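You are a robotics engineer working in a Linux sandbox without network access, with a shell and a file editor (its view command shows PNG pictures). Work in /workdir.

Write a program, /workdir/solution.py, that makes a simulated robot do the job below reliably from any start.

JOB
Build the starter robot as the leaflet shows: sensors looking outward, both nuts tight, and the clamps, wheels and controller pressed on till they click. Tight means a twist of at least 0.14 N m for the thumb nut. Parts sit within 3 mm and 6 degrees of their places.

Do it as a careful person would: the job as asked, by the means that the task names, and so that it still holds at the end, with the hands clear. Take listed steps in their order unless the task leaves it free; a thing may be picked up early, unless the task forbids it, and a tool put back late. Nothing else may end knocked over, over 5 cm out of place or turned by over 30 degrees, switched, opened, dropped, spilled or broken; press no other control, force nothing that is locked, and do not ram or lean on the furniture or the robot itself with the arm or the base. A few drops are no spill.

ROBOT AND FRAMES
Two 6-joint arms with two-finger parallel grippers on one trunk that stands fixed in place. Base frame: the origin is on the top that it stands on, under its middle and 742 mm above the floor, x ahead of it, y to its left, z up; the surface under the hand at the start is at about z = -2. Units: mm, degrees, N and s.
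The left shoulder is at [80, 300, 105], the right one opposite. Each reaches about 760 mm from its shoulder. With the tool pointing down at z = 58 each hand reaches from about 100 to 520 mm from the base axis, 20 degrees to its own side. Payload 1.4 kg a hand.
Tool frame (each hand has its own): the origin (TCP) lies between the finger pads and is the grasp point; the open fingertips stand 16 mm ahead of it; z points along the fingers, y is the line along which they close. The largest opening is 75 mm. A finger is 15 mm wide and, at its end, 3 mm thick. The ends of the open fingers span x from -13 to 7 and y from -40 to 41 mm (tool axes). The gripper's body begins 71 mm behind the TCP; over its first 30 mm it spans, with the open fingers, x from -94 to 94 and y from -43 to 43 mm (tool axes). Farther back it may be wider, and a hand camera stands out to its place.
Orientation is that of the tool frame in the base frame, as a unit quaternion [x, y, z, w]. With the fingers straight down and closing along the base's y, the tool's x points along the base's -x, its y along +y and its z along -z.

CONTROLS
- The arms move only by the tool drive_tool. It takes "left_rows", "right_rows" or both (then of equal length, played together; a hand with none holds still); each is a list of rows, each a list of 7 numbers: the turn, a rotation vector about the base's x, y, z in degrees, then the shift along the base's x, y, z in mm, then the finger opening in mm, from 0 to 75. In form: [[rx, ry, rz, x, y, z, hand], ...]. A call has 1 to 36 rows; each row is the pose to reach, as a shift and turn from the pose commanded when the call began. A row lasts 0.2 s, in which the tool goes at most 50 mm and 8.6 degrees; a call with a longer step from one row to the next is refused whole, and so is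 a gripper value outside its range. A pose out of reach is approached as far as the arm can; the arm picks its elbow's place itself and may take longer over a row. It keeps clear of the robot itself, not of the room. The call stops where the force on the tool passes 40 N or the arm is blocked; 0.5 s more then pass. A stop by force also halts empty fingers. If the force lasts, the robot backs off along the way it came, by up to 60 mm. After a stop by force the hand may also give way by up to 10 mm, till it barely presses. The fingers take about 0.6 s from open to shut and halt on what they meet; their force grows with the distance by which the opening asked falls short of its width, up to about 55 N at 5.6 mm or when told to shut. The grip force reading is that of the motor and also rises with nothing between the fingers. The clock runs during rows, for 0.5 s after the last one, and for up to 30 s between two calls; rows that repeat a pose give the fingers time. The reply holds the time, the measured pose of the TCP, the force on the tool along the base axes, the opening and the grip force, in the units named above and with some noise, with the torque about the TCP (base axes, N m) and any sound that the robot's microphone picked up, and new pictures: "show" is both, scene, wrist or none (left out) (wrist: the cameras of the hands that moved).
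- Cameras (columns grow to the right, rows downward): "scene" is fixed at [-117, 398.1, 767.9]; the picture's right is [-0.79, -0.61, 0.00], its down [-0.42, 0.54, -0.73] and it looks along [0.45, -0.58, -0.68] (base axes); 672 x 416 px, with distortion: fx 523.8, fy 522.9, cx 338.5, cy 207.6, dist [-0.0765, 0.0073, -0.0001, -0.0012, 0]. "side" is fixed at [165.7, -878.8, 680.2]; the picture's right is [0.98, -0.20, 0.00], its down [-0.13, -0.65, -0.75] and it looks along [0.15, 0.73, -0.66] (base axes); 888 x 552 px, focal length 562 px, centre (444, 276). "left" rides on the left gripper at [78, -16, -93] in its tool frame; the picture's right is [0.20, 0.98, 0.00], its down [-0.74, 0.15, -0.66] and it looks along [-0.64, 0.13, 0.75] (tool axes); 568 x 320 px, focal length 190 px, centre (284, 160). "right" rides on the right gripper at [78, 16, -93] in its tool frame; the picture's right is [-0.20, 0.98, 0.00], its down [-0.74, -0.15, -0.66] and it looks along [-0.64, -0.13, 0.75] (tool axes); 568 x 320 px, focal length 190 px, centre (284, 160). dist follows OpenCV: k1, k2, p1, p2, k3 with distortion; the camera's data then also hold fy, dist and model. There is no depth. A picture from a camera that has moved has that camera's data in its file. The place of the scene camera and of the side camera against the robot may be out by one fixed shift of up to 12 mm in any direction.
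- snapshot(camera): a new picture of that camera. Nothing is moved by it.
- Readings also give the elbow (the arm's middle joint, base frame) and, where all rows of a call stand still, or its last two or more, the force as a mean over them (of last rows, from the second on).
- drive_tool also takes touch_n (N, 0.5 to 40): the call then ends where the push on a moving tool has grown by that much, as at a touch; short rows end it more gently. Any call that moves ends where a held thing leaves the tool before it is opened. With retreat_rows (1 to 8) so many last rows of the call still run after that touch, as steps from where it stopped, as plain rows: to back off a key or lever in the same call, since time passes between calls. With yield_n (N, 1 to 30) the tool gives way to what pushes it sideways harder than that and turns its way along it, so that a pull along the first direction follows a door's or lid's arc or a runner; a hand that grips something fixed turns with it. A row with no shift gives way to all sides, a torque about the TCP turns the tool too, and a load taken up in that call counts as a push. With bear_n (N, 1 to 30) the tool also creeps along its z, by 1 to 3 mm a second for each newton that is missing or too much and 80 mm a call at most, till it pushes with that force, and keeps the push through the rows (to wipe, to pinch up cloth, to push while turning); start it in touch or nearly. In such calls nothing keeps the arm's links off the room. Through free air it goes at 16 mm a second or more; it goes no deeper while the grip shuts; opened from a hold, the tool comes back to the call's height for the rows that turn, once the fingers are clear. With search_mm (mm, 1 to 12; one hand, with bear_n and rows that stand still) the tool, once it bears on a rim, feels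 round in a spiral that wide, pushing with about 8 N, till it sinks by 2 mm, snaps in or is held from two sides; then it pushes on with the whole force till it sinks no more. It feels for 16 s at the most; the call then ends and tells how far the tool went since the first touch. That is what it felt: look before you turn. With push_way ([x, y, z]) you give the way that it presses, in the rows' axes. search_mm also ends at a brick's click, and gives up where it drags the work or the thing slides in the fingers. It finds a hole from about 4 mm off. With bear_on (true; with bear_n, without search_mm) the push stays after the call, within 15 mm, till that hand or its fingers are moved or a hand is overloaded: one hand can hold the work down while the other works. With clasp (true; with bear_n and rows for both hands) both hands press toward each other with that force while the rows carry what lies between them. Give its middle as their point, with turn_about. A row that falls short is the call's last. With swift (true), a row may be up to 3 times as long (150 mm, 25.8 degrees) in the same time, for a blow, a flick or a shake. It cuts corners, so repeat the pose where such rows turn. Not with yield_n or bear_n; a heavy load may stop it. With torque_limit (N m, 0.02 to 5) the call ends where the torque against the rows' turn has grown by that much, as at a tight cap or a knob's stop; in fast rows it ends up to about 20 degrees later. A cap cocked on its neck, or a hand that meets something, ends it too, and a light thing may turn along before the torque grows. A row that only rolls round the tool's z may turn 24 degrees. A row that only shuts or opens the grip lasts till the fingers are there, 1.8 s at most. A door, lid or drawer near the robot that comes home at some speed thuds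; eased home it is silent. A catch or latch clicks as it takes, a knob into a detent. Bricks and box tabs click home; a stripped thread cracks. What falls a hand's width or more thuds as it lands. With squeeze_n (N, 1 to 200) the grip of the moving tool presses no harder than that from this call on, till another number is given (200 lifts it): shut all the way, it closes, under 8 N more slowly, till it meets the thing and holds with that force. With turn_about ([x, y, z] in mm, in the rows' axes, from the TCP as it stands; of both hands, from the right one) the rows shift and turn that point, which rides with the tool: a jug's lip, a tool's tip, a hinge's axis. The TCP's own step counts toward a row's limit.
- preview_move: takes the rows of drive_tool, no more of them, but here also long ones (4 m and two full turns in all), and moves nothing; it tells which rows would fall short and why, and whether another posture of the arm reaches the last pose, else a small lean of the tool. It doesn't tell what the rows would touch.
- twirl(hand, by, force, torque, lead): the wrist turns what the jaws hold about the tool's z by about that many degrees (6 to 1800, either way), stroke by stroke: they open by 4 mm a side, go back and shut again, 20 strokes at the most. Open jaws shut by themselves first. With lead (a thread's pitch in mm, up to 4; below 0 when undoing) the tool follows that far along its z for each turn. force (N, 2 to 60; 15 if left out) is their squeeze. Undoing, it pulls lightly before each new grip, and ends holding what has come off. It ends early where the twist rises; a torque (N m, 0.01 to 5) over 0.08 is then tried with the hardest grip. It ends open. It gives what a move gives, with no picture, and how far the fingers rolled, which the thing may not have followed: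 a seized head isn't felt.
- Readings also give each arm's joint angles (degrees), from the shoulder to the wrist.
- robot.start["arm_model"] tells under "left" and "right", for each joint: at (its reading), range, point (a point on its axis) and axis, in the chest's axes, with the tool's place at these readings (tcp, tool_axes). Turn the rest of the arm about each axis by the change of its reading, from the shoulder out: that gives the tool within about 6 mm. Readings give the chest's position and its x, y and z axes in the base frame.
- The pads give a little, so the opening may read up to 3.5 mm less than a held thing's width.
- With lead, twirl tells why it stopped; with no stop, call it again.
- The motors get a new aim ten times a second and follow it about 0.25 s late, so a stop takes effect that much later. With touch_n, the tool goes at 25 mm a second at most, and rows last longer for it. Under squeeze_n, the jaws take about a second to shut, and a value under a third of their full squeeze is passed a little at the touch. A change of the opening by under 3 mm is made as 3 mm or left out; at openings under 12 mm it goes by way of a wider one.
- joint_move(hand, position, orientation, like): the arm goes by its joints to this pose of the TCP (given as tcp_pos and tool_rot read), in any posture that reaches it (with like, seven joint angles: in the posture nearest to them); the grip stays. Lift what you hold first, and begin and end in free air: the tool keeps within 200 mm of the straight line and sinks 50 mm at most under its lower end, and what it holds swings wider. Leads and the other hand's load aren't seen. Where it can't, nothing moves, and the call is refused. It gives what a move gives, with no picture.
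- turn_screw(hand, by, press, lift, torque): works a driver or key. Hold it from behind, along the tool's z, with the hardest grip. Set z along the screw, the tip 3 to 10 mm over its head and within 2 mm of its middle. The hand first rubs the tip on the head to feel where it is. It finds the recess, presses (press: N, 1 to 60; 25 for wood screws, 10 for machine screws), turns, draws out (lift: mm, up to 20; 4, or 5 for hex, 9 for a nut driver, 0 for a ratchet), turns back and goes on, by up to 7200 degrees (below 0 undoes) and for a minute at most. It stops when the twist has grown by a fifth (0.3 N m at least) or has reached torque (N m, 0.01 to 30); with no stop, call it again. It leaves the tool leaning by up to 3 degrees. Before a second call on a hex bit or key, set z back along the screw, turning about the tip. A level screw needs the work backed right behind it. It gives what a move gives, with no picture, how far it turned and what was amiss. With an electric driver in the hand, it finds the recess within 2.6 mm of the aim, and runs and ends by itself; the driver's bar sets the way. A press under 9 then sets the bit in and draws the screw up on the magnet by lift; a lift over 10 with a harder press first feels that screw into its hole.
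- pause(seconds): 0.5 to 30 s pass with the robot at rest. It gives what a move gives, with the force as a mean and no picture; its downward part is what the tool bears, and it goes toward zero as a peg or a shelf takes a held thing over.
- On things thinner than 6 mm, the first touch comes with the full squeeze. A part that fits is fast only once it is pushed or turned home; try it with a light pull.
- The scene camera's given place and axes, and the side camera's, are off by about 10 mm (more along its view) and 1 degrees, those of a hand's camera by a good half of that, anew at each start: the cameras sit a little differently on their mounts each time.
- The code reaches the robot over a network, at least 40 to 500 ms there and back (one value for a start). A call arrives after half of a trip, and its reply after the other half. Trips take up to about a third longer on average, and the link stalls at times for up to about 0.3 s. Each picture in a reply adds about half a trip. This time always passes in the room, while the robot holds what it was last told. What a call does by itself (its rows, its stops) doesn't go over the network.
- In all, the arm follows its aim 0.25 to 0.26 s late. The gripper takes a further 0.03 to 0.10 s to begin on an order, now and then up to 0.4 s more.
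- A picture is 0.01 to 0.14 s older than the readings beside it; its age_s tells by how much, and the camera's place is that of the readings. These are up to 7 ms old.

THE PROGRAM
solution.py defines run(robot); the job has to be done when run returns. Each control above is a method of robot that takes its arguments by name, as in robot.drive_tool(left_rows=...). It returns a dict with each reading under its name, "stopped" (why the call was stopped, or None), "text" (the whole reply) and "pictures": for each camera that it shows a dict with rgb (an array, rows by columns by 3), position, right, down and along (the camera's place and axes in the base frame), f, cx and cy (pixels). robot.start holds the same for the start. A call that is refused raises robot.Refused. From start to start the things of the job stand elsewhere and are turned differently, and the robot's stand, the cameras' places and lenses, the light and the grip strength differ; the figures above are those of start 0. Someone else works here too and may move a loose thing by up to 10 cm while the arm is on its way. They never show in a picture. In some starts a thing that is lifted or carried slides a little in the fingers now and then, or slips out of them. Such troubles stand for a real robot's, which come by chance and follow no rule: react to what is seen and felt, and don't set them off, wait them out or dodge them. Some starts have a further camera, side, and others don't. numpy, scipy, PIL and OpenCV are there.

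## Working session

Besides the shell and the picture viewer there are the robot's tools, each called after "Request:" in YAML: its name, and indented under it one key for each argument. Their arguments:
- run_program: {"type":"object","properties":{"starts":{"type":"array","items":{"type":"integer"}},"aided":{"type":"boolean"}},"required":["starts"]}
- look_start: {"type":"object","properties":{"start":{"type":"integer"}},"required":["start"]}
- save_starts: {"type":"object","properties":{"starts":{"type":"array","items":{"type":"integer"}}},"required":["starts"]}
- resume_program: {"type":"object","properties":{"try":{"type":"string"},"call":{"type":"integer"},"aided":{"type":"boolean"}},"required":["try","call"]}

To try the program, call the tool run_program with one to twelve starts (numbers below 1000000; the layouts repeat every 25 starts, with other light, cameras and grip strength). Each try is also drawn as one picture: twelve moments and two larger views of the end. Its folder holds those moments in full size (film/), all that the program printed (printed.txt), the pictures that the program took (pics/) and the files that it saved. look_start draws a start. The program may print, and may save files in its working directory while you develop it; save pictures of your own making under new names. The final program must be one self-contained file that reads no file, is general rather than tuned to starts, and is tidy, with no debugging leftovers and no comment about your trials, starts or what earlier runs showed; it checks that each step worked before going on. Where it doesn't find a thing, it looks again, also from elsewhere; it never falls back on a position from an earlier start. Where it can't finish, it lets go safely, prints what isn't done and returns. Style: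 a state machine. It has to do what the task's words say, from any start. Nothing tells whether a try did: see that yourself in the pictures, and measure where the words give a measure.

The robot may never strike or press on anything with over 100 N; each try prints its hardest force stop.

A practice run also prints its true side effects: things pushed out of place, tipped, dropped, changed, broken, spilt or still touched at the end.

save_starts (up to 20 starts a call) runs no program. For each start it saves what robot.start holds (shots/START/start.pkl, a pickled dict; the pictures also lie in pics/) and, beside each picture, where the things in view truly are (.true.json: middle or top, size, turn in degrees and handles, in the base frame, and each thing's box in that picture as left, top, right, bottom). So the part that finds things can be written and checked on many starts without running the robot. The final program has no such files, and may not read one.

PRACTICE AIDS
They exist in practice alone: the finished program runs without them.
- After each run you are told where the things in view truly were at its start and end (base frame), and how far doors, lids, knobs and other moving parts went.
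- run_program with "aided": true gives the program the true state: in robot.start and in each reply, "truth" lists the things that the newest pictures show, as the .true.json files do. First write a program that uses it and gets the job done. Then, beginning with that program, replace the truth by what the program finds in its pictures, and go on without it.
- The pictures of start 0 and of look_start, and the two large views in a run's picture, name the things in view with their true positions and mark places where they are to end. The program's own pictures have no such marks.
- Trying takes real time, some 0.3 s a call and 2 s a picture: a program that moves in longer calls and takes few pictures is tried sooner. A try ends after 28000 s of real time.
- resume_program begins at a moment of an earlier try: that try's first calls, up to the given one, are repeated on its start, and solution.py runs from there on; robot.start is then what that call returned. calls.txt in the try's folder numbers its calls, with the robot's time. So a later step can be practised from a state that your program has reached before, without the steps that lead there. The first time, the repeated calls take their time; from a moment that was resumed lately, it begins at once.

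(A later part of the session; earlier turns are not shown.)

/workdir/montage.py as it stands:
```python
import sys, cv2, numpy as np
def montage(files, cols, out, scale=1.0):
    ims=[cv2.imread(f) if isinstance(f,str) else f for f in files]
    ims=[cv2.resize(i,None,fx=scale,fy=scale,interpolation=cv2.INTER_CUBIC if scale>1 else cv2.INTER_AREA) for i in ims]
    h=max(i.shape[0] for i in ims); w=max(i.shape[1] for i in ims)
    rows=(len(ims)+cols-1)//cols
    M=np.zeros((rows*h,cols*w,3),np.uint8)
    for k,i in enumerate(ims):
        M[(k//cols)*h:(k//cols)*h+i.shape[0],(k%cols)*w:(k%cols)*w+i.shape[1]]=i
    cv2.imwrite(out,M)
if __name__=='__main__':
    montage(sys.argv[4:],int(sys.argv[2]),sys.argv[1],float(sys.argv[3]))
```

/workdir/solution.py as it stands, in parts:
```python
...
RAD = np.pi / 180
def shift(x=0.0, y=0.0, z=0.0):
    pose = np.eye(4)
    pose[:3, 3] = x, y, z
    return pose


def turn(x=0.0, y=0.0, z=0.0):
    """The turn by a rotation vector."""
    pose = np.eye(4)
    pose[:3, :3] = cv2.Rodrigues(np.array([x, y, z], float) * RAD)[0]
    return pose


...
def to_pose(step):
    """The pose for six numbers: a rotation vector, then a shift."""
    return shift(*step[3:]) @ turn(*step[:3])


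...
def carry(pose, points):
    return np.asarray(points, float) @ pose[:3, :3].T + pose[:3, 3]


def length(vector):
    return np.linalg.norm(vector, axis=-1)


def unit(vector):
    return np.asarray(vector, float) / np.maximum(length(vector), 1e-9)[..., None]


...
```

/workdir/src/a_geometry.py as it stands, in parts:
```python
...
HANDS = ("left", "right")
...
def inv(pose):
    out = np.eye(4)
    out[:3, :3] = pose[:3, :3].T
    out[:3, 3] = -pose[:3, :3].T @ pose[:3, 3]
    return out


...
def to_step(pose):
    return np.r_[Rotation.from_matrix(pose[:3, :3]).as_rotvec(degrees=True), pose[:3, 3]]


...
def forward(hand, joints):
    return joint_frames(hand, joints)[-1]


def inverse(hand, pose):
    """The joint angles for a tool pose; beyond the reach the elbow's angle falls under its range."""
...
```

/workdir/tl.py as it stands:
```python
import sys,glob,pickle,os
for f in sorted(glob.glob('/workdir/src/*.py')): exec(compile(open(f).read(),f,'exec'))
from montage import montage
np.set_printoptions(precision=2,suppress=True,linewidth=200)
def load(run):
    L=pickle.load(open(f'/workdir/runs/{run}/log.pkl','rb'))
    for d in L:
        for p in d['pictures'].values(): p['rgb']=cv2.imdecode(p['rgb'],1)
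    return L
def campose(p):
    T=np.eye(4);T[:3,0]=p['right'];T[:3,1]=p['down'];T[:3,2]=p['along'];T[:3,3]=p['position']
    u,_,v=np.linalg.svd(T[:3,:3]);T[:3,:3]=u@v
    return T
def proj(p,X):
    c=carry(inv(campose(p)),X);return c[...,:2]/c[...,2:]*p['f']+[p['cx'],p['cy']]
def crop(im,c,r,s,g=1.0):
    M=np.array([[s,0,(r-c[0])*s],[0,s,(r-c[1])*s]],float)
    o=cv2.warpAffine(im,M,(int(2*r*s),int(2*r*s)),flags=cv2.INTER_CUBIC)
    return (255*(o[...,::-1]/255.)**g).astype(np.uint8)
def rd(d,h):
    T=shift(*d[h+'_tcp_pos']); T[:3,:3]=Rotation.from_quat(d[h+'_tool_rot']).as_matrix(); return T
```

```bash
cd /workdir; 
python3 -c "
from tl import *
L=load('011_start8');h='right'
T0=L[1]['cmd'][h]
for d in L[1:]:
    if d['tag']=='up': continue
    if 'ramp' in d['tag']: print(d['tag'],inverse(h,rd(d,h))-inverse(h,T0))
    else: print(d['tag'],rd(d,h)[:3,3]-d['cmd'][h][:3,3],inverse(h,rd(d,h))-inverse(h,d['cmd'][h]))
"
```

```text
jm [-0.6  1.   0.9] [ 0.05 -0.15  0.03  0.12 -0.23  0.05]
ramp 0.00 [ 0.06 -0.18  0.04  0.13 -0.23  0.06]
ramp 0.08 [ 0.06 -0.18  0.04  0.13 -0.23  0.06]
ramp 0.16 [ 0.06 -0.18  0.04  0.13 -0.23  0.06]
ramp 0.24 [ 0.23  0.11 -0.34  0.45 -0.    0.11]
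ramp 0.32 [ 0.23  0.11 -0.34  0.45 -0.    0.11]
ramp 0.40 [ 0.23  0.11 -0.34  0.45 -0.    0.11]
ramp 0.48 [ 0.3   0.28 -0.5   0.68  0.11  0.07]
ramp 0.56 [ 0.3   0.28 -0.5   0.68  0.11  0.07]
ramp 0.64 [ 0.36  0.41 -0.65  0.7   0.11  0.13]
ramp 0.72 [ 0.36  0.41 -0.65  0.7   0.11  0.13]
ramp 0.80 [ 0.66  0.95 -1.1   1.07  0.56  0.55]
ramp 0.88 [ 0.66  0.95 -1.1   1.07  0.56  0.55]
ramp 0.96 [ 0.66  0.95 -1.1   1.07  0.56  0.55]
ramp 1.04 [ 0.8   0.91 -1.06  0.96  0.56  0.69]
ramp 1.12 [ 0.8   0.91 -1.06  0.96  0.56  0.69]
ramp 1.20 [ 0.8   1.1  -1.24  1.18  0.67  0.69]
ramp 1.28 [ 1.07  1.23 -1.44  1.37  1.13  0.97]
ramp 1.36 [ 1.07  1.25 -1.52  1.43  1.13  0.97]
ramp 1.44 [ 1.24  1.14 -1.32  1.24  1.13  1.02]
ramp 1.50 [ 1.37  1.12 -1.28  1.34  1.23  1.15]
ramp 1.42 [ 1.3   1.16 -1.53  1.66  1.23  1.08]
ramp 1.34 [ 1.3   1.16 -1.53  1.66  1.23  1.08]
ramp 1.26 [ 1.23  1.29 -1.68  1.57  1.24  1.13]
ramp 1.18 [ 1.14  1.36 -1.95  1.77  1.24  1.16]
ramp 1.10 [ 1.2   1.31 -1.83  1.69  1.24  1.1 ]
ramp 1.02 [ 1.04  1.16 -1.16  1.17  1.13  0.94]
ramp 0.94 [ 1.03  1.08 -1.12  1.09  1.13  0.92]
ramp 0.86 [ 1.03  1.08 -1.12  1.09  1.13  0.92]
ramp 0.78 [ 0.97  1.13 -1.13  1.05  1.01  0.98]
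ramp 0.70 [ 0.81  1.05 -1.03  1.02  1.02  0.82]
ramp 0.62 [ 0.78  1.1  -0.95  0.89  0.79  0.78]
ramp 0.54 [ 0.61  1.15 -1.05  0.94  0.79  0.73]
ramp 0.46 [ 0.61  1.15 -1.05  0.94  0.79  0.73]
ramp 0.38 [ 0.56  1.17 -1.08  0.95  0.68  0.68]
ramp 0.30 [ 0.41  1.1  -0.94  0.88  0.68  0.53]
ramp 0.22 [ 0.2   0.58 -0.36  0.35  0.23  0.43]
ramp 0.14 [ 0.2   0.58 -0.36  0.35  0.23  0.43]
ramp 0.06 [ 0.2   0.58 -0.36  0.35  0.23  0.43]
down 0 [0.8 1.1 1.3] [ 0.26  0.2  -0.6   0.4   0.23  0.15]
more 0 [-0.4 -0.4 -0.8] [ 0.05  0.26 -0.16  0.24  0.23 -0.06]
down 1 [0.4 0.5 0.8] [ 0.13  0.22 -0.49  0.39  0.11  0.02]
more 1 [-0.4  0.7  0. ] [ 0.16  0.26 -0.33  0.42  0.11  0.04]
down 2 [0.3 1.6 0.9] [ 0.3   0.07 -0.32  0.24  0.11  0.07]
more 2 [0.6 0.5 1.3] [ 0.13  0.02 -0.35  0.21  0.11  0.02]
down 3 [0.3 0.8 2.3] [ 0.17 -0.05 -0.47  0.4   0.11  0.06]
more 3 [-0.1  1.5  1.1] [ 0.28 -0.03 -0.2   0.23  0.11  0.06]
down 4 [0.  1.1 1.2] [ 0.3   0.   -0.27  0.27  0.34  0.3 ]
more 4 [0.5 0.  1.8] [ 0.14 -0.   -0.42  0.31  0.34  0.14]
down 5 [ 0.6 -0.1 -0.3] [ 0.07  0.03  0.   -0.15  0.23  0.18]
more 5 [-0.1  1.1 -0.2] [ 0.31 -0.02  0.08 -0.05  0.34  0.19]
down 6 [-0.6  0.2  0. ] [ 0.14 -0.03  0.06  0.08  0.34  0.37]
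more 6 [-0.1  0.4  1.7] [ 0.17 -0.15 -0.17  0.21  0.34  0.4 ]
down 7 [0.2 0.8 1.4] [ 0.08 -0.19 -0.06  0.03 -0.11 -0.04]
more 7 [-0.4  0.2  0.9] [-0.01 -0.1  -0.04  0.15 -0.11 -0.12]
dither [ 0.42 -0.3  -1.22] [-0.03  0.23 -0.05 -0.06  0.   -0.14]
dither [-0.31  0.51 -0.68] [ 0.14  0.16 -0.05  0.12  0.12 -0.08]
dither [-0.21 -0.44 -0.09] [-0.09  0.07 -0.06  0.11 -0.    0.14]
dither [-0.    0.37  0.08] [ 0.02 -0.   -0.02  0.02 -0.11 -0.1 ]
dither [-0.22  0.16 -0.46] [0.01 0.07 0.02 0.02 0.   0.12]
dither [-0.7   0.33 -0.45] [ 0.05 -0.05  0.2  -0.03  0.    0.05]
dither [ 0.07 -0.43 -0.71] [-0.05  0.14 -0.03  0.01 -0.   -0.16]
dither [-0.3  -0.   -0.95] [ 0.01  0.05  0.17 -0.1   0.   -0.1 ]
dither [-1.21  0.52 -0.67] [ 0.04 -0.06  0.28  0.01 -0.11 -0.08]
dither [-0.13 -0.03 -0.56] [-0.02  0.21 -0.15  0.17  0.    0.1 ]
```

```bash
cd /workdir; 
python3 -c "
from tl import *
L=load('011_start8');h='right'
T0=L[1]['cmd'][h]
for d in L[1:34]+L[40:52]:
    q=np.array(d['right_joint angles'])[[0,1,3,4,5,6]]-[0,0,0,0,90,0]
    print(d['tag'],d['cmd'][h][:3,3].round(1),d['right_tcp_pos'],q,d['right_elbow'],(forward(h,q)[:3,3]-d['right_tcp_pos']).round(1),d['left_tcp_pos'])
L=load('008_start8')
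for h in HANDS:
  C=np.array([to_step(inv(rd(d,h))@campose(d['pictures'][h])) for d in L if h in d['pictures']])
  print(C.mean(0),C.std(0))
  C=np.array([to_step(inv(rd(d,h))@forward(h,(np.array(d[h+'_joint angles'])[[0,1,3,4,5,6]]-[0,0,0,0,90,0])*([-1,1,1,1,-1,-1] if h=='left' else 1))) for d in L if h in d['pictures']])
  print(C.mean(0),C.std(0))
"
```

```text
jm [ 420. -300.   90.] [419.4, -299.0, 90.9] [ 0.  29.8 74.6 75.6 -0.2  0.1] [211.0, -300.0, 334.2] [ 0.  -0.3  0. ] [396.8, 296.2, 112.3]
ramp 0.00 [ 420. -300.   90.] [419.3, -298.9, 91.0] [ 0.1 29.8 74.6 75.7 -0.2  0.1] [211.0, -300.0, 334.2] [-0.3  0.2  0. ] [396.9, 296.2, 112.3]
ramp 0.08 [ 420.  -299.7   89.9] [419.3, -298.9, 91.0] [ 0.1 29.8 74.6 75.7 -0.2  0.1] [211.0, -300.0, 334.2] [-0.3  0.2  0. ] [396.9, 296.2, 112.3]
ramp 0.16 [ 420.  -299.3   89.8] [419.3, -298.9, 91.0] [ 0.1 29.8 74.6 75.7 -0.2  0.1] [211.0, -300.0, 334.2] [-0.3  0.2  0. ] [396.9, 296.2, 112.3]
ramp 0.24 [ 420.  -299.    89.6] [419.5, -298.5, 90.9] [ 0.2 30.1 74.2 75.9  0.   0.1] [212.2, -299.1, 333.1] [ 0.3 -0.2 -0.1] [396.9, 296.2, 112.3]
ramp 0.32 [ 419.9 -298.7   89.5] [419.5, -298.5, 90.9] [ 0.2 30.1 74.2 75.9  0.   0.1] [212.2, -299.1, 333.1] [ 0.3 -0.2 -0.1] [396.9, 296.2, 112.3]
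ramp 0.40 [ 419.9 -298.3   89.4] [419.5, -298.5, 90.9] [ 0.2 30.1 74.2 75.9  0.   0.1] [212.2, -299.1, 333.1] [ 0.3 -0.2 -0.1] [396.9, 296.2, 112.3]
ramp 0.48 [ 419.9 -298.    89.3] [419.2, -298.4, 90.7] [ 0.3 30.2 74.1 76.1  0.1  0.1] [213.1, -298.9, 332.9] [0.1 0.1 0.1] [396.9, 296.2, 112.3]
ramp 0.56 [ 419.9 -297.7   89.1] [419.2, -298.4, 90.7] [ 0.3 30.2 74.1 76.1  0.1  0.1] [213.1, -298.9, 332.9] [0.1 0.1 0.1] [396.9, 296.2, 112.3]
ramp 0.64 [ 419.9 -297.3   89. ] [419.7, -298.0, 90.5] [ 0.4 30.3 74.  76.1  0.1  0.2] [213.1, -298.9, 332.9] [0.  0.4 0. ] [396.9, 296.2, 112.3]
ramp 0.72 [ 419.8 -297.    88.9] [419.7, -298.0, 90.5] [ 0.4 30.3 74.  76.1  0.1  0.2] [213.1, -298.9, 332.9] [0.  0.4 0. ] [396.9, 296.2, 112.3]
ramp 0.80 [ 419.8 -296.7   88.8] [419.9, -297.1, 89.2] [ 0.6 30.9 73.6 76.4  0.5  0.5] [215.0, -298.1, 332.0] [ 0.1 -0.2 -0.6] [396.9, 296.2, 112.3]
ramp 0.88 [ 419.8 -296.4   88.7] [419.9, -297.1, 89.2] [ 0.6 30.9 73.6 76.4  0.5  0.5] [215.0, -298.1, 332.0] [ 0.1 -0.2 -0.6] [396.9, 296.2, 112.3]
ramp 0.96 [ 419.8 -296.    88.5] [419.9, -297.1, 89.2] [ 0.6 30.9 73.6 76.4  0.5  0.5] [215.0, -298.1, 332.0] [ 0.1 -0.2 -0.6] [396.9, 296.2, 112.3]
ramp 1.04 [ 419.8 -295.7   88.4] [420.2, -296.1, 89.2] [ 0.8 30.9 73.6 76.4  0.5  0.7] [215.0, -298.1, 332.0] [-0.2  0.2 -0.6] [396.9, 296.2, 112.3]
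ramp 1.12 [ 419.7 -295.4   88.3] [420.2, -296.1, 89.2] [ 0.8 30.9 73.6 76.4  0.5  0.7] [215.0, -298.1, 332.0] [-0.2  0.2 -0.6] [396.9, 296.2, 112.3]
ramp 1.20 [ 419.7 -295.    88.2] [420.0, -296.4, 88.9] [ 0.8 31.  73.4 76.6  0.7  0.7] [215.9, -298.1, 331.0] [-0.  -0.1  0. ] [396.9, 296.2, 112.3]
ramp 1.28 [ 419.7 -294.7   88.1] [420.0, -295.8, 89.0] [ 1.1 31.2 73.2 76.8  1.1  0.9] [216.8, -297.1, 331.0] [-0.1  0.2 -0.4] [396.9, 296.2, 112.3]
ramp 1.36 [ 419.7 -294.4   87.9] [420.1, -295.8, 89.2] [ 1.1 31.1 73.2 76.8  1.2  0.9] [216.8, -297.1, 331.0] [-0.1 -0.1  0. ] [396.9, 296.2, 112.3]
ramp 1.44 [ 419.7 -294.    87.8] [420.1, -294.7, 89.0] [ 1.2 31.1 73.2 76.8  1.1  1.1] [216.8, -297.1, 331.0] [-0.1 -0.1  0.2] [396.9, 296.2, 112.3]
ramp 1.50 [ 419.6 -293.8   87.7] [419.5, -294.1, 89.1] [ 1.4 31.1 73.2 76.9  1.3  1.2] [217.1, -295.9, 331.0] [0.  0.  0.2] [396.9, 296.2, 112.3]
ramp 1.42 [ 419.7 -294.1   87.9] [419.2, -294.6, 90.0] [ 1.3 31.1 73.  77.1  1.3  1.1] [215.9, -296.0, 331.2] [ 0.4 -0.2  0.2] [396.9, 296.2, 112.3]
ramp 1.34 [ 419.7 -294.4   88. ] [419.2, -294.6, 90.0] [ 1.3 31.1 73.  77.1  1.3  1.1] [215.9, -296.0, 331.2] [ 0.4 -0.2  0.2] [396.9, 296.2, 112.3]
ramp 1.26 [ 419.7 -294.8   88.1] [420.2, -295.0, 89.7] [ 1.3 31.3 72.9 77.   1.3  1.1] [217.1, -297.0, 331.1] [ 0.1  0.2 -0.4] [396.9, 296.2, 112.3]
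ramp 1.18 [ 419.7 -295.1   88.2] [420.5, -295.5, 90.4] [ 1.2 31.2 72.8 77.1  1.3  1.1] [217.1, -297.0, 331.1] [-0.1  0.1 -0.1] [396.9, 296.2, 112.3]
ramp 1.10 [ 419.7 -295.4   88.3] [420.3, -295.2, 90.2] [ 1.2 31.3 72.8 77.2  1.3  1.1] [217.1, -297.0, 331.1] [-0.4 -0.2 -0.4] [396.9, 296.2, 112.3]
ramp 1.02 [ 419.8 -295.8   88.5] [419.7, -296.0, 88.3] [ 1.  31.2 73.4 76.7  1.1  1. ] [217.1, -297.0, 331.1] [-0.2 -0.1 -0.5] [396.9, 296.1, 112.3]
ramp 0.94 [ 419.8 -296.1   88.6] [419.9, -296.1, 88.5] [ 1.  31.1 73.4 76.6  1.1  0.9] [216.1, -296.9, 331.0] [ 0.1 -0.1 -0.1] [396.9, 296.2, 112.3]
ramp 0.86 [ 419.8 -296.4   88.7] [419.9, -296.1, 88.5] [ 1.  31.1 73.4 76.6  1.1  0.9] [216.1, -296.9, 331.0] [ 0.1 -0.1 -0.1] [396.9, 296.2, 112.3]
ramp 0.78 [ 419.8 -296.8   88.8] [420.1, -296.1, 88.2] [ 0.9 31.  73.6 76.5  0.9  0.9] [216.1, -296.9, 331.0] [-0.5 -0.2 -0.1] [396.9, 296.2, 112.3]
ramp 0.70 [ 419.8 -297.1   88.9] [419.8, -297.2, 88.3] [ 0.8 31.  73.5 76.5  0.9  0.8] [216.1, -297.9, 331.1] [0.2 0.2 0.2] [396.9, 296.2, 112.3]
ramp 0.62 [ 419.9 -297.4   89.1] [420.0, -296.8, 87.6] [ 0.8 31.  73.7 76.2  0.8  0.8] [216.1, -297.9, 331.1] [ 0.4  0.1 -0.1] [396.9, 296.2, 112.3]
ramp 0.54 [ 419.9 -297.8   89.2] [420.2, -297.9, 87.7] [ 0.6 31.  73.7 76.3  0.8  0.7] [216.1, -297.9, 331.1] [-0.2 -0.1 -0.1] [396.9, 296.2, 112.3]
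up [ 420.  -295.9  105. ] [419.9, -297.5, 102.9] [ 0.7 30.3 71.2 78.8  0.8  1. ] [212.9, -298.0, 333.1] [ 0.1  0.3 -0.1] [396.9, 296.3, 112.3]
down 0 [ 420. -300.   90.] [420.8, -298.9, 91.3] [ 0.2 30.2 73.9 75.9  0.2  0.1] [213.1, -299.1, 333.0] [ 0.2 -0.3  0. ] [396.9, 296.2, 112.3]
more 0 [ 420. -300.   86.] [419.6, -300.4, 85.2] [ 0.1 30.2 75.4 74.7  0.2  0. ] [212.9, -300.0, 333.0] [ 0.   0.4 -0.2] [396.9, 296.2, 112.3]
up [ 420.2 -295.7  105. ] [420.3, -296.3, 103.0] [ 0.9 30.1 71.4 78.6  0.8  0.8] [212.9, -297.9, 332.9] [-0.3  0.2  0.1] [396.9, 296.2, 112.3]
down 1 [ 420.2 -299.8   90. ] [420.6, -299.3, 90.8] [ 0.1 30.2 74.1 75.8  0.1  0.1] [213.0, -299.9, 332.9] [ 0.  -0.3 -0.3] [396.9, 296.2, 112.3]
more 1 [ 420.2 -299.8   86. ] [419.8, -299.1, 86.0] [ 0.2 30.2 75.2 74.9  0.1  0.1] [213.1, -299.0, 333.0] [-0.1  0.1 -0.2] [396.9, 296.2, 112.3]
up [ 420.4 -295.5  105. ] [419.6, -295.3, 104.0] [ 1.1 30.1 71.3 78.8  1.   1.3] [211.9, -297.0, 333.1] [-0.   0.3 -0.4] [396.9, 296.2, 112.3]
down 2 [ 420.4 -299.6   90. ] [420.7, -298.0, 90.9] [ 0.4 30.1 74.2 75.7  0.1  0.2] [212.0, -298.9, 333.0] [-0.1  0.4 -0.2] [396.9, 296.1, 112.3]
more 2 [ 420.4 -299.6   86. ] [421.0, -299.1, 87.3] [ 0.2 30.1 75.  74.9  0.1  0.1] [212.0, -298.9, 333.0] [-0.4  0.1 -0.1] [396.9, 296.2, 112.3]
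up [ 420.6 -295.3  105. ] [420.0, -296.0, 104.3] [ 0.9 30.  71.2 78.8  0.7  0.8] [211.9, -298.0, 334.1] [-0.   0.2  0.3] [396.9, 296.2, 112.3]
down 3 [ 420.6 -299.4   90. ] [420.9, -298.6, 92.3] [ 0.3 30.1 73.9 75.9  0.1  0.1] [212.1, -299.1, 333.1] [ 0.2  0.3 -0.4] [396.9, 296.2, 112.3]
more 3 [ 420.6 -299.4   86. ] [420.5, -297.9, 87.1] [ 0.3 30.1 75.  74.9  0.1  0.1] [212.1, -299.1, 333.1] [ 0.1 -0.4  0.1] [396.9, 296.2, 112.3]
[-34.35 -27.96  74.66  77.02 -15.45 -93.04] [0.05 0.05 0.05 0.16 0.19 0.18]
[-0.    0.    0.01  0.02 -0.02  0.09] [0.06 0.06 0.06 0.22 0.21 0.21]
[-29.52 -36.26  96.78  76.88  15.91 -94.31] [0.05 0.06 0.05 0.16 0.13 0.13]
[-0.   -0.02  0.01 -0.05  0.06  0.08] [0.06 0.06 0.05 0.17 0.21 0.26]
```

```bash
cd /workdir
cat > src/b_solids.py <<'E'
# ------------------------------------------------------------------ solids made of convex pieces


def box(xs, ys, zs, colour):
    return prism([(xs[0], ys[0]), (xs[1], ys[0]), (xs[1], ys[1]), (xs[0], ys[1])], zs, colour)


def prism(outline, zs, colour):
    return np.array([[(x, y, z) for x, y in outline] for z in zs], float), colour


def rod(x, y, radius, zs, colour, sides=16):
    angles = np.arange(sides) * 2 * np.pi / sides
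    return prism(np.c_[x + radius * np.cos(angles), y + radius * np.sin(angles)], zs, colour)


def rim(half_x, half_y, wall, zs, colour):
    """Four walls round a rectangular pocket."""
    long = (-half_x - wall, half_x + wall)
    return ([box(long, (s * half_y, s * (half_y + wall)), zs, colour) for s in (-1, 1)] +
            [box((s * half_x, s * (half_x + wall)), (-half_y, half_y), zs, colour) for s in (-1, 1)])


def placed(pose, pieces):
    return [(carry(pose, rings), colour) for rings, colour in pieces]


class Solid:
    """A shape of convex pieces, each spanned between two rings of corners, with its faces and edges."""

    def __init__(self, pieces):
        self.pieces = pieces
        normals, offsets, colours, edges, pairs, self.first = [], [], [], [], [], [0]
        for (low, high), colour in pieces:
            count, first = len(low), self.first[-1]
            low_next, high_next = np.roll(low, -1, 0), np.roll(high, -1, 0)
            ways = unit(np.vstack([np.cross(high_next - low, high - low_next),
                                   np.cross(low, low_next).sum(0), np.cross(high, high_next).sum(0)]))
            middles = np.vstack([(low + low_next + high + high_next) / 4, low.mean(0), high.mean(0)])
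            ways *= np.sign(((middles - middles[-2:].mean(0)) * ways).sum(1))[:, None]
            sides = first + np.arange(count)
            normals.append(ways)
            offsets.append((ways * middles).sum(1))
            colours += [colour] * (count + 2)
            edges += [np.stack(ends, 1) for ends in ((low, low_next), (high, high_next), (low, high))]
            pairs += [np.c_[sides, np.full(count, first + count)], np.c_[sides, np.full(count, first + count + 1)],
                      np.c_[sides, np.roll(sides, 1)]]
            self.first.append(first + count + 2)
        self.normals, self.offsets, self.colours = np.vstack(normals), np.hstack(offsets), np.array(colours)
        self.edges, self.pairs = np.vstack(edges), np.vstack(pairs)
        self.sharp = (self.normals[self.pairs[:, 0]] * self.normals[self.pairs[:, 1]]).sum(1) < 0.6
        self.corners = np.vstack([rings.reshape(-1, 3) for rings, _ in pieces])
        self.first_corner = np.cumsum([0] + [rings.size // 3 for rings, _ in pieces[:-1]])
        self.low, self.high = self.corners.min(0), self.corners.max(0)
        self.middle = (self.low + self.high) / 2
        self.radius = length(self.corners - self.middle).max()

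    def cast(self, pose, rays):
        """For rays (x, y, 1) of a camera that sees the solid at pose: 1 / depth and the face met."""
        nearness, faces = np.zeros(len(rays)), np.zeros(len(rays), int)
        corners = carry(pose, self.corners)
        flat = corners[:, :2] / np.maximum(corners[:, 2:], 1e-3)
        some = np.flatnonzero(((rays[:, :2] > flat.min(0)) & (rays[:, :2] < flat.max(0))).all(1))
        if not len(some):
            return nearness, faces
        xs, ys = rays[some, 0], rays[some, 1]
        normals = self.normals @ pose[:3, :3].T
        offsets = self.offsets + normals @ pose[:3, 3] + 1e-9
        planes = normals / offsets[:, None]
        lows, highs = np.minimum.reduceat(flat, self.first_corner), np.maximum.reduceat(flat, self.first_corner)
        for first, last, low, high in zip(self.first, self.first[1:], lows, highs):
            inside = some[(xs > low[0]) & (xs < high[0]) & (ys > low[1]) & (ys < high[1])]
            front = offsets[first:last] < 0
            if len(inside) and front.any():
                meets = planes[first:last] @ rays[inside].T
                entry = meets[front].min(0)
                hit = entry > np.maximum(meets[~front].max(0), nearness[inside])
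                nearness[inside[hit]] = entry[hit]
                faces[inside[hit]] = first + np.flatnonzero(front)[meets[front][:, hit].argmin(0)]
        return nearness, faces

    def outline(self, pose, step):
        """Points every step (in ray units) on the edges that face the camera: their edge and share of it."""
        front = self.offsets + self.normals @ (pose[:3, :3].T @ pose[:3, 3]) < 0
        one, other = front[self.pairs].T
        ends = carry(pose, self.edges)
        shown = np.flatnonzero(((one != other) | (one & self.sharp)) & (ends[:, :, 2].min(1) > 5))
        flat = ends[shown, :, :2] / ends[shown, :, 2:]
        run = np.r_[0, np.cumsum(np.minimum(length(flat[:, 1] - flat[:, 0]), 3))]
        marks = np.arange(step / 2, run[-1], step)
        index = np.searchsorted(run, marks) - 1
        return shown[index], (marks - run[index]) / np.diff(run)[index]

    def on_edges(self, edges, shares):
        return self.edges[edges, 0] + shares[:, None] * (self.edges[edges, 1] - self.edges[edges, 0])


E
cat > src/d_picture.py <<'E'
# ------------------------------------------------------------------ matching solids with a picture

OPPONENT = np.array([[1 / 3, 1 / 3, 1 / 3], [1, -1, 0], [0.5, 0.5, -1]], np.float32)


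def tones(colours):
    """Log brightness, red against green and yellow against blue."""
    return np.log(colours + 0.06) @ OPPONENT.T


class Picture:
    """A hand camera's picture, scaled so that the table is about (1, 1, 1)."""

    def __init__(self, data, white):
        self.rgb = (data["rgb"] / white).astype(np.float32)
        self.f, self.centre = data["f"], np.array([data["cx"], data["cy"]]) - 0.5
        self.size = np.array(self.rgb.shape[1::-1])

    def project(self, points):
        return points[..., :2] / np.maximum(points[..., 2:], 1e-3) * self.f + self.centre

    def rays(self, pixels):
        return np.c_[(pixels - self.centre) / self.f, np.ones(len(pixels))]

    def holds(self, pixels, margin=2):
        return ((pixels > margin) & (pixels < self.size - 1 - margin)).all(-1)

    def sample(self, pixels):
        return cv2.remap(self.rgb, pixels.astype(np.float32), None, cv2.INTER_CUBIC, borderMode=cv2.BORDER_REPLICATE)


def render(scene, rays, up):
    """What the rays meet among (solid, pose) pairs: its index or -1, its depth and its shaded colour."""
    nearest, owner, colour = np.full(len(rays), 1e-4), np.full(len(rays), -1), np.ones((len(rays), 3))
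    for index, (solid, pose) in enumerate(scene):
        nearness, faces = solid.cast(pose, rays)
        hit = np.flatnonzero(nearness > nearest)
        light = 0.7 + 0.3 * solid.normals[faces[hit]] @ (pose[:3, :3].T @ up)
        nearest[hit], owner[hit], colour[hit] = nearness[hit], index, solid.colours[faces[hit]] * light[:, None]
    return owner, 1 / nearest, colour


class Match:
    """The edges that one solid of a scene should show, and the edges that the picture has near them."""

    PITCH = 0.5

    def __init__(self, picture, scene, index, up, reach, spacing=2.0):
        solid, pose = scene[index]
        self.picture, self.reach = picture, reach
        edges, shares = solid.outline(pose, spacing / picture.f)
        points = solid.on_edges(edges, shares)
        seen = carry(pose, points)
        pixels = picture.project(seen)
        along = unit(picture.project(carry(pose, solid.on_edges(edges, shares + 0.01))) - pixels)
        across = along[:, ::-1] * (1, -1)
        owner, depth, colour = render(scene, picture.rays(np.vstack([pixels + k * across for k in (-0.05, 0.05, -0.9, 0.9)])), up)
        owner, depth, colour = owner.reshape(4, -1), depth.reshape(4, -1), tones(colour).reshape(4, -1, 3)
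        contrast = (colour[3] - colour[2]) * (1, 2, 2)
        hidden = ((depth[2:] < seen[:, 2] - 4) & (owner[2:] != index)).any(0) | (depth[:2].min(0) < seen[:, 2] - 0.8)
        keep = ~hidden & picture.holds(pixels) & (length(contrast) > 0.1) & (length(colour[1] - colour[0]) > 0.05)
        self.count = int(keep.sum())
        self.edges, self.shares = edges[keep], shares[keep]
        self.points, self.pixels, self.across = points[keep], pixels[keep], across[keep]
        self.offsets, self.strengths = np.zeros((self.count, 1)), np.zeros((self.count, 1))
        self.trust = np.clip(length(contrast[keep]) / 0.8, 0.3, 1) * spacing / 2
        if self.count:
            self.find_edges(along[keep], contrast[keep])

    def find_edges(self, along, contrast):
        """The strongest steps of colour across each edge point, weighed by their likeness to the one expected."""
        steps = np.arange(-self.reach - 2, self.reach + 2.1, self.PITCH)
        line = self.pixels[:, None] + steps[:, None] * self.across[:, None]
        profile = np.maximum(sum(self.picture.sample(line + k * along[:, None]) for k in (-1, 0, 1)) / 3, 0)
        slope = length(profile[:, 4:-2] - profile[:, 2:-4])
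        tone = tones(profile)
        change = (tone[:, 7:-1] - tone[:, 1:-7]) * (1, 2, 2)
        before, here, after = slope[:, :-2], slope[:, 1:-1], slope[:, 2:]
        clear = (here / (0.03 + 0.05 * profile[:, 4:-4].mean(2))) ** 2
        expected = length(contrast)[:, None]
        agreement = (change * contrast[:, None]).sum(2) / expected / np.maximum(length(change), 0.4 * expected)
        doubt = np.clip(0.6 - 0.8 * expected, 0.03, 1)
        strength = clear / (1 + clear) * (doubt + (1 - doubt) * np.clip(agreement, 0, 1) ** 2)
        strength *= (here > before) & (here >= after)
        strength *= here / np.maximum(ndimage.maximum_filter1d(here * (strength > 0.3), 11, axis=1), here + 1e-6)
        places = steps[4:-4] + self.PITCH * (after - before) / np.maximum(2 * (2 * here - before - after), 1e-6)
        best = np.argsort(-strength, axis=1)[:, :2 + int(self.reach) // 2]
        self.offsets = np.clip(np.take_along_axis(places, best, 1), -self.reach, self.reach)
        self.strengths = np.take_along_axis(strength, best, 1)

    def moved(self, pose):
        """How far across itself each edge point lies with the solid at pose, and how that follows the pose."""
        seen = carry(pose, self.points)
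        moves = ((self.picture.project(seen) - self.pixels) * self.across).sum(1)
        pull = np.c_[self.across, -(self.across * seen[:, :2]).sum(1) / seen[:, 2]] * (self.picture.f / seen[:, 2:])
        pull = pull @ pose[:3, :3]
        return moves, np.c_[np.cross(self.points, pull) * RAD, pull]

    def pull(self, pose, blur):
        """The normal equations (6 x 6 and 6) for a step of the pose, in its own frame, toward the edges."""
        moves, slopes = self.moved(pose)
        misses = self.offsets - moves[:, None]
        shares = self.strengths * np.exp(-0.5 * (misses / blur) ** 2)
        shares *= (self.trust / (shares.sum(1) + 0.15) / (0.7 + blur ** 2))[:, None]
        return (slopes.T * shares.sum(1)) @ slopes, slopes.T @ (shares * misses).sum(1)

    def votes(self, moves, blur):
        """The summed support for each row of moves of the edge points."""
        steps = np.arange(-self.reach - 1, self.reach + 1.1, self.PITCH)
        table = (self.strengths[:, None] * np.exp(-0.5 * ((self.offsets[:, None] - steps[:, None]) / blur) ** 2)).max(2)
        table[:, [0, -1]] = 0
        cells = np.clip(np.rint((moves - steps[0]) / self.PITCH).astype(int), 0, len(steps) - 1)
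        return table[np.arange(self.count), cells] @ self.trust

    def support(self, pose, blur=0.8):
        """The share of the edges that the picture bears out with the solid at pose."""
        misses = self.offsets - self.moved(pose)[0][:, None]
        return (self.strengths * np.exp(-0.5 * (misses / blur) ** 2)).max(1) @ self.trust / (self.trust.sum() + 1)


E
cat > /tmp/c1.py <<'E'
from tl import *
BLUE=(.2,.45,.9)
def plate(w=46,a=-59.5,b=59.5,c=17,d=17,z=13,t=3):
    return Solid([prism([(-w,b),(-w,a+c),(-w+d,a),(w-d,a),(w,a+c),(w,b)],(z-t,z),BLUE)])
def white(im):
    v=im.reshape(-1,3).astype(float); v=v[(v.max(1)-v.min(1)<.3*v.max(1))]; v=v[v.sum(1)>np.percentile(v.sum(1),40)]; return np.median(v,0)
def fit(pic,S,T,up,wide=True):
    if wide:
        m=Match(pic,[(S,T)],0,up,30)
        g=np.mgrid[-28:29:2,-28:29:2].reshape(2,-1).T
        b=g[m.votes(g@m.across.T,3).argmax()]
        T=shift(*(b*T[2,3]/pic.f))@T
    for reach,blurs in ((12,(5,4,3,3)),(5,(2,1.5,1,1)),(3,(.8,.6,.6))):
        m=Match(pic,[(S,T)],0,up,reach)
        for bl in blurs:
          for k in range(2):
            H,g=m.pull(T,bl); T=T@to_pose(np.linalg.solve(H+np.eye(6)*.02,g))
    return T,m
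if __name__=='__main__':
  S=plate();out=[]
  for run in ('008_start8','008_start12'):
    L=load(run); t=L[0]['truth'][0]
    W=shift(*t['centre'][:2],t['foot_top_z'][0])@turn(z=t['yaw'])
    for d in L:
        if d['tag']=='robot chassis':
            for h,p in d['pictures'].items():
                pic=Picture(p,white(p['rgb'])); C=campose(p)
                T,m=fit(pic,S,inv(C)@W,C[2,:3])
                print(round(m.support(T),2),m.count,to_step(W@inv(T)@inv(C))[:3],(W@inv(T))[:3,3]-C[:3,3])
                yy,xx=np.mgrid[65:-65:-1/7,-52:52:1/7]
                r=pic.sample(pic.project(carry(T,np.dstack([xx,yy,xx*0+13]))))
                r=(np.clip(r[...,::-1]/1.2,0,1)**.6*255).astype(np.uint8).copy()
                for x in range(-50,51,10):
                    for y in range(-60,61,10): cv2.circle(r,((x+52)*7,(65-y)*7),2 if x and y else 3,(0,0,255),-1)
                out.append(r)
  montage([out[i] for i in (3,8)],2,'/tmp/m.png')
E
PYTHONPATH=. python3 /tmp/c1.py
```

```text
Traceback (most recent call last):
  File "/tmp/c1.py", line 1, in <module>
    from tl import *
  File "/workdir/tl.py", line 2, in <module>
    for f in sorted(glob.glob('/workdir/src/*.py')): exec(compile(open(f).read(),f,'exec'))
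                                                     ~~~~^^^^^^^^^^^^^^^^^^^^^^^^^^^^^^^^^^
  File "/workdir/src/a_geometry.py", line 5, in <module>
    import cv2
ModuleNotFoundError: No module named 'cv2'
```

View /tmp/m.png

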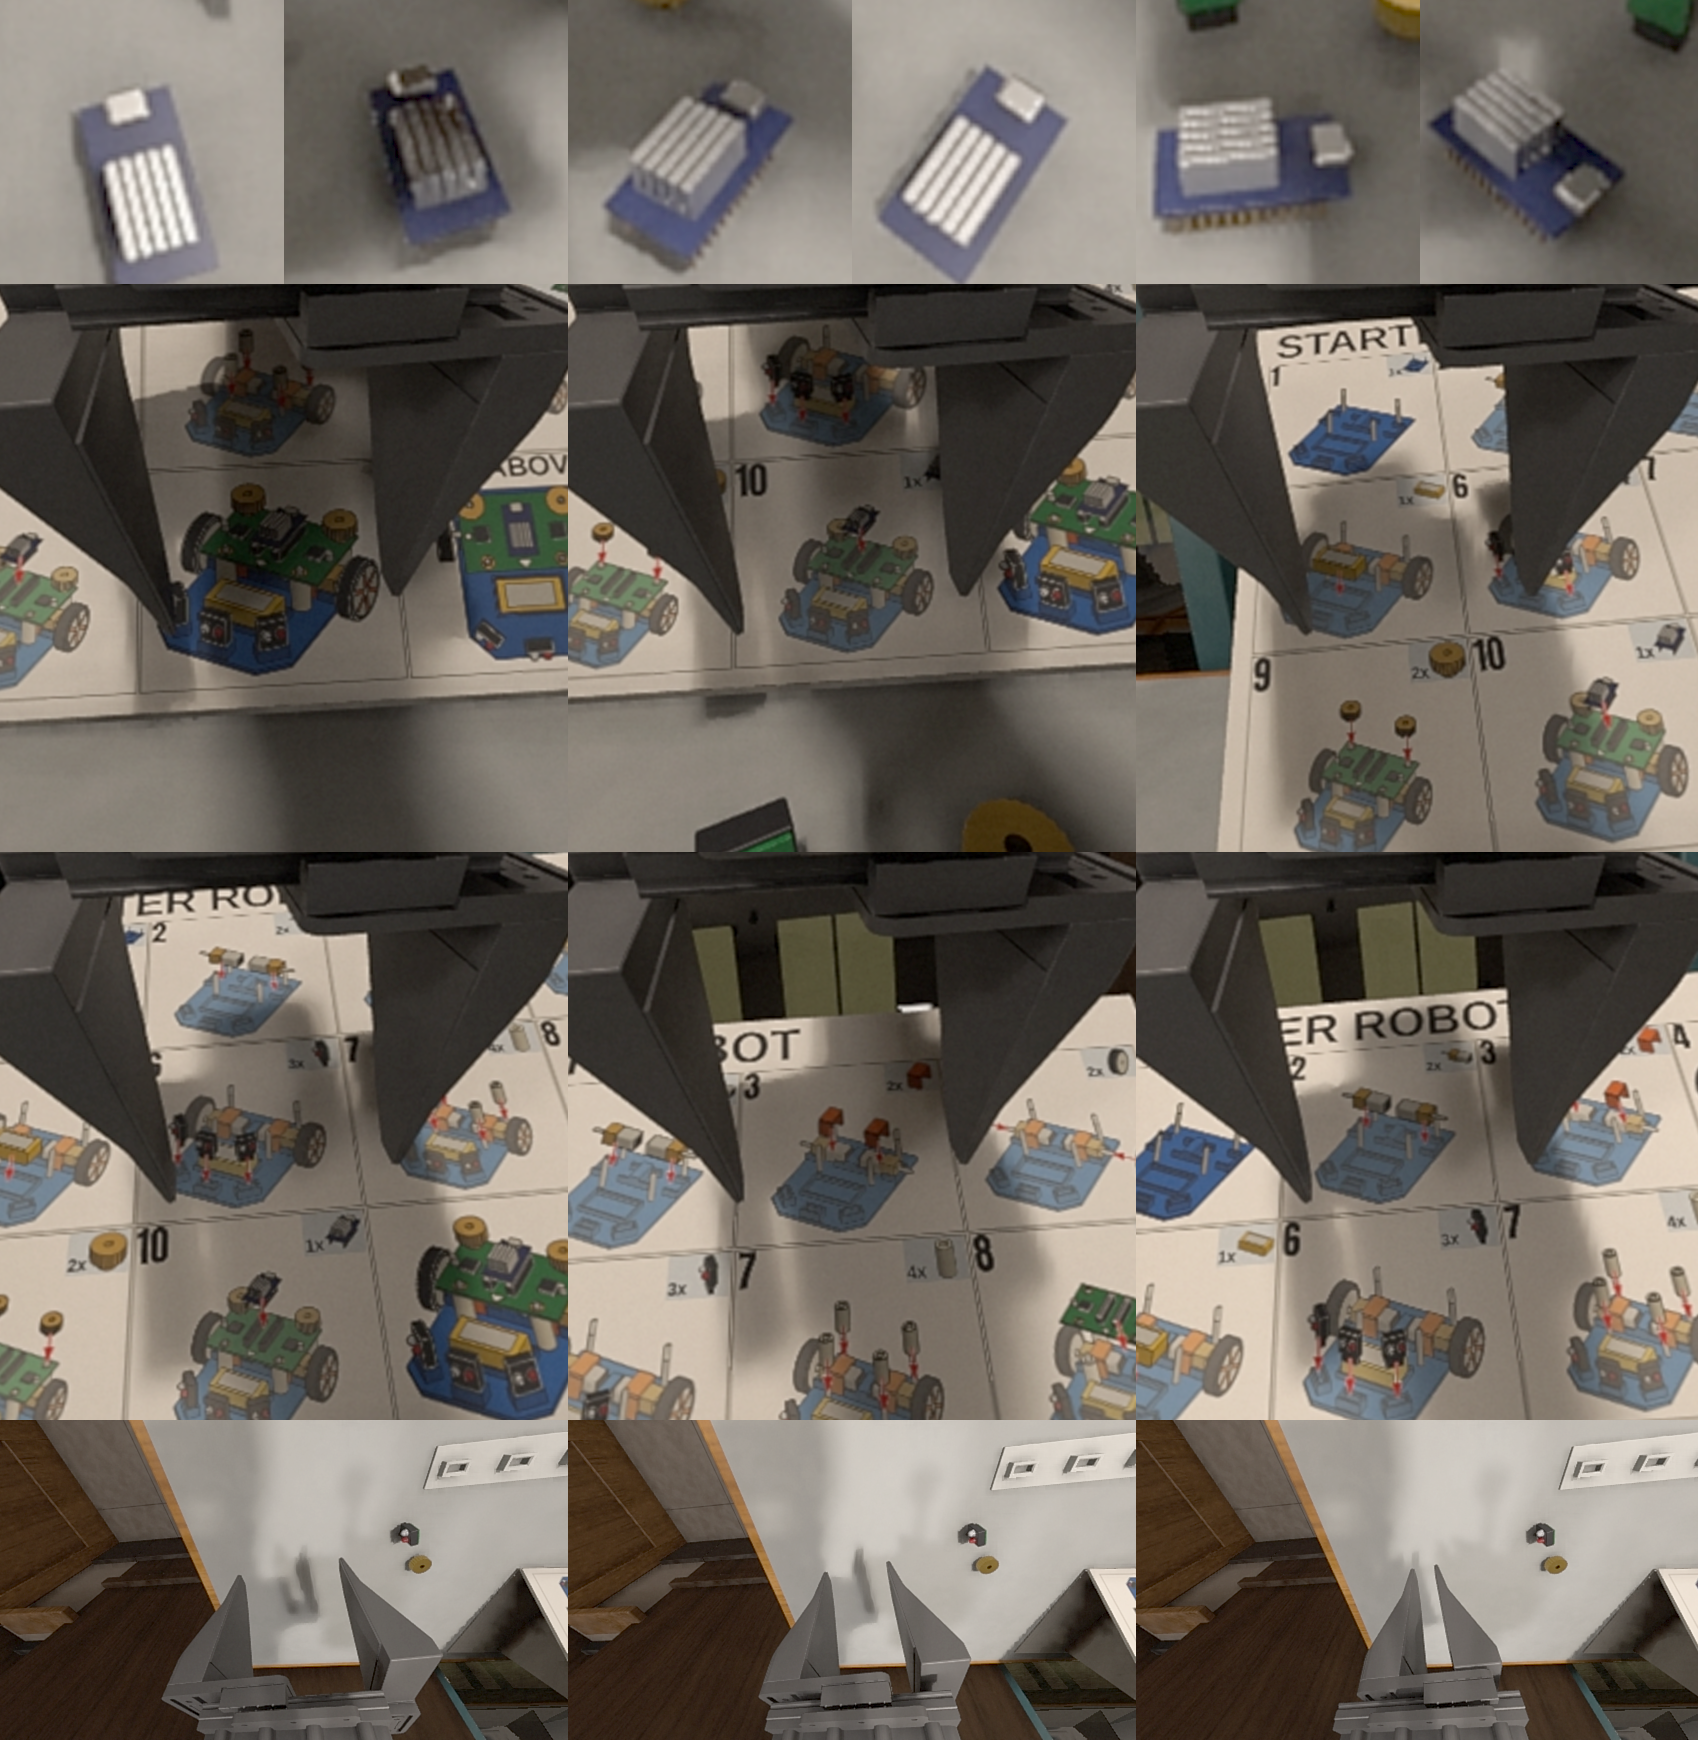

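```bash
cd /workdir; rm /tmp/m.png; mv /tmp/c1.py t_c1.py; python3 t_c1.py
```

```text
0.74 234 [-1.6  -3.17  4.96] [-14.31  10.5  -12.83]
0.67 355 [ 1.23 -0.81  5.65] [-19.21   5.03  -5.19]
0.6 324 [0.38 0.9  5.53] [-9.08 -6.3  -6.87]
0.74 237 [ 0.58 -3.09  5.35] [-11.85  -4.49 -12.95]
0.76 235 [ 2.31 -1.78  5.16] [ -0.49 -13.05 -12.75]
0.75 358 [ 0.75 -0.21  5.73] [  2.07 -13.53  -7.79]
0.41 296 [ 3.71 -5.99  6.92] [ -4.86 -18.18 -20.14]
0.49 238 [ 1.58 -8.12  3.37] [-19.32  -6.45 -12.94]
0.59 241 [-8.44  4.94  3.24] [ 21.66  35.73 -16.21]
0.41 304 [1.76 9.48 8.41] [42.8   0.22 13.2 ]
0.61 216 [ 2.36  1.03 -2.31] [ 7.68 -6.    2.22]
0.57 329 [ 0.48  1.05 -2.63] [ 6.49 -3.16  0.25]
0.54 273 [ 0.87  0.11 -2.82] [8.19 1.82 2.24]
0.66 220 [-0.1   0.88 -2.39] [11.15  3.31  2.28]
0.75 230 [ 0.37 -0.21 -2.99] [6.43 5.77 1.54]
0.69 305 [ 1.23  0.15 -2.91] [6.88 8.56 1.78]
0.62 291 [ 2.12 -0.01 -2.64] [ 0.41  9.72 -0.3 ]
0.75 228 [ 1.17 -1.09 -2.84] [-0.92  4.71 -0.12]
0.67 237 [ 2.27 -0.97 -2.82] [-6.16 -1.04 -2.31]
0.54 274 [ 2.5  -0.62 -2.64] [-6.73  5.3  -3.39]
```

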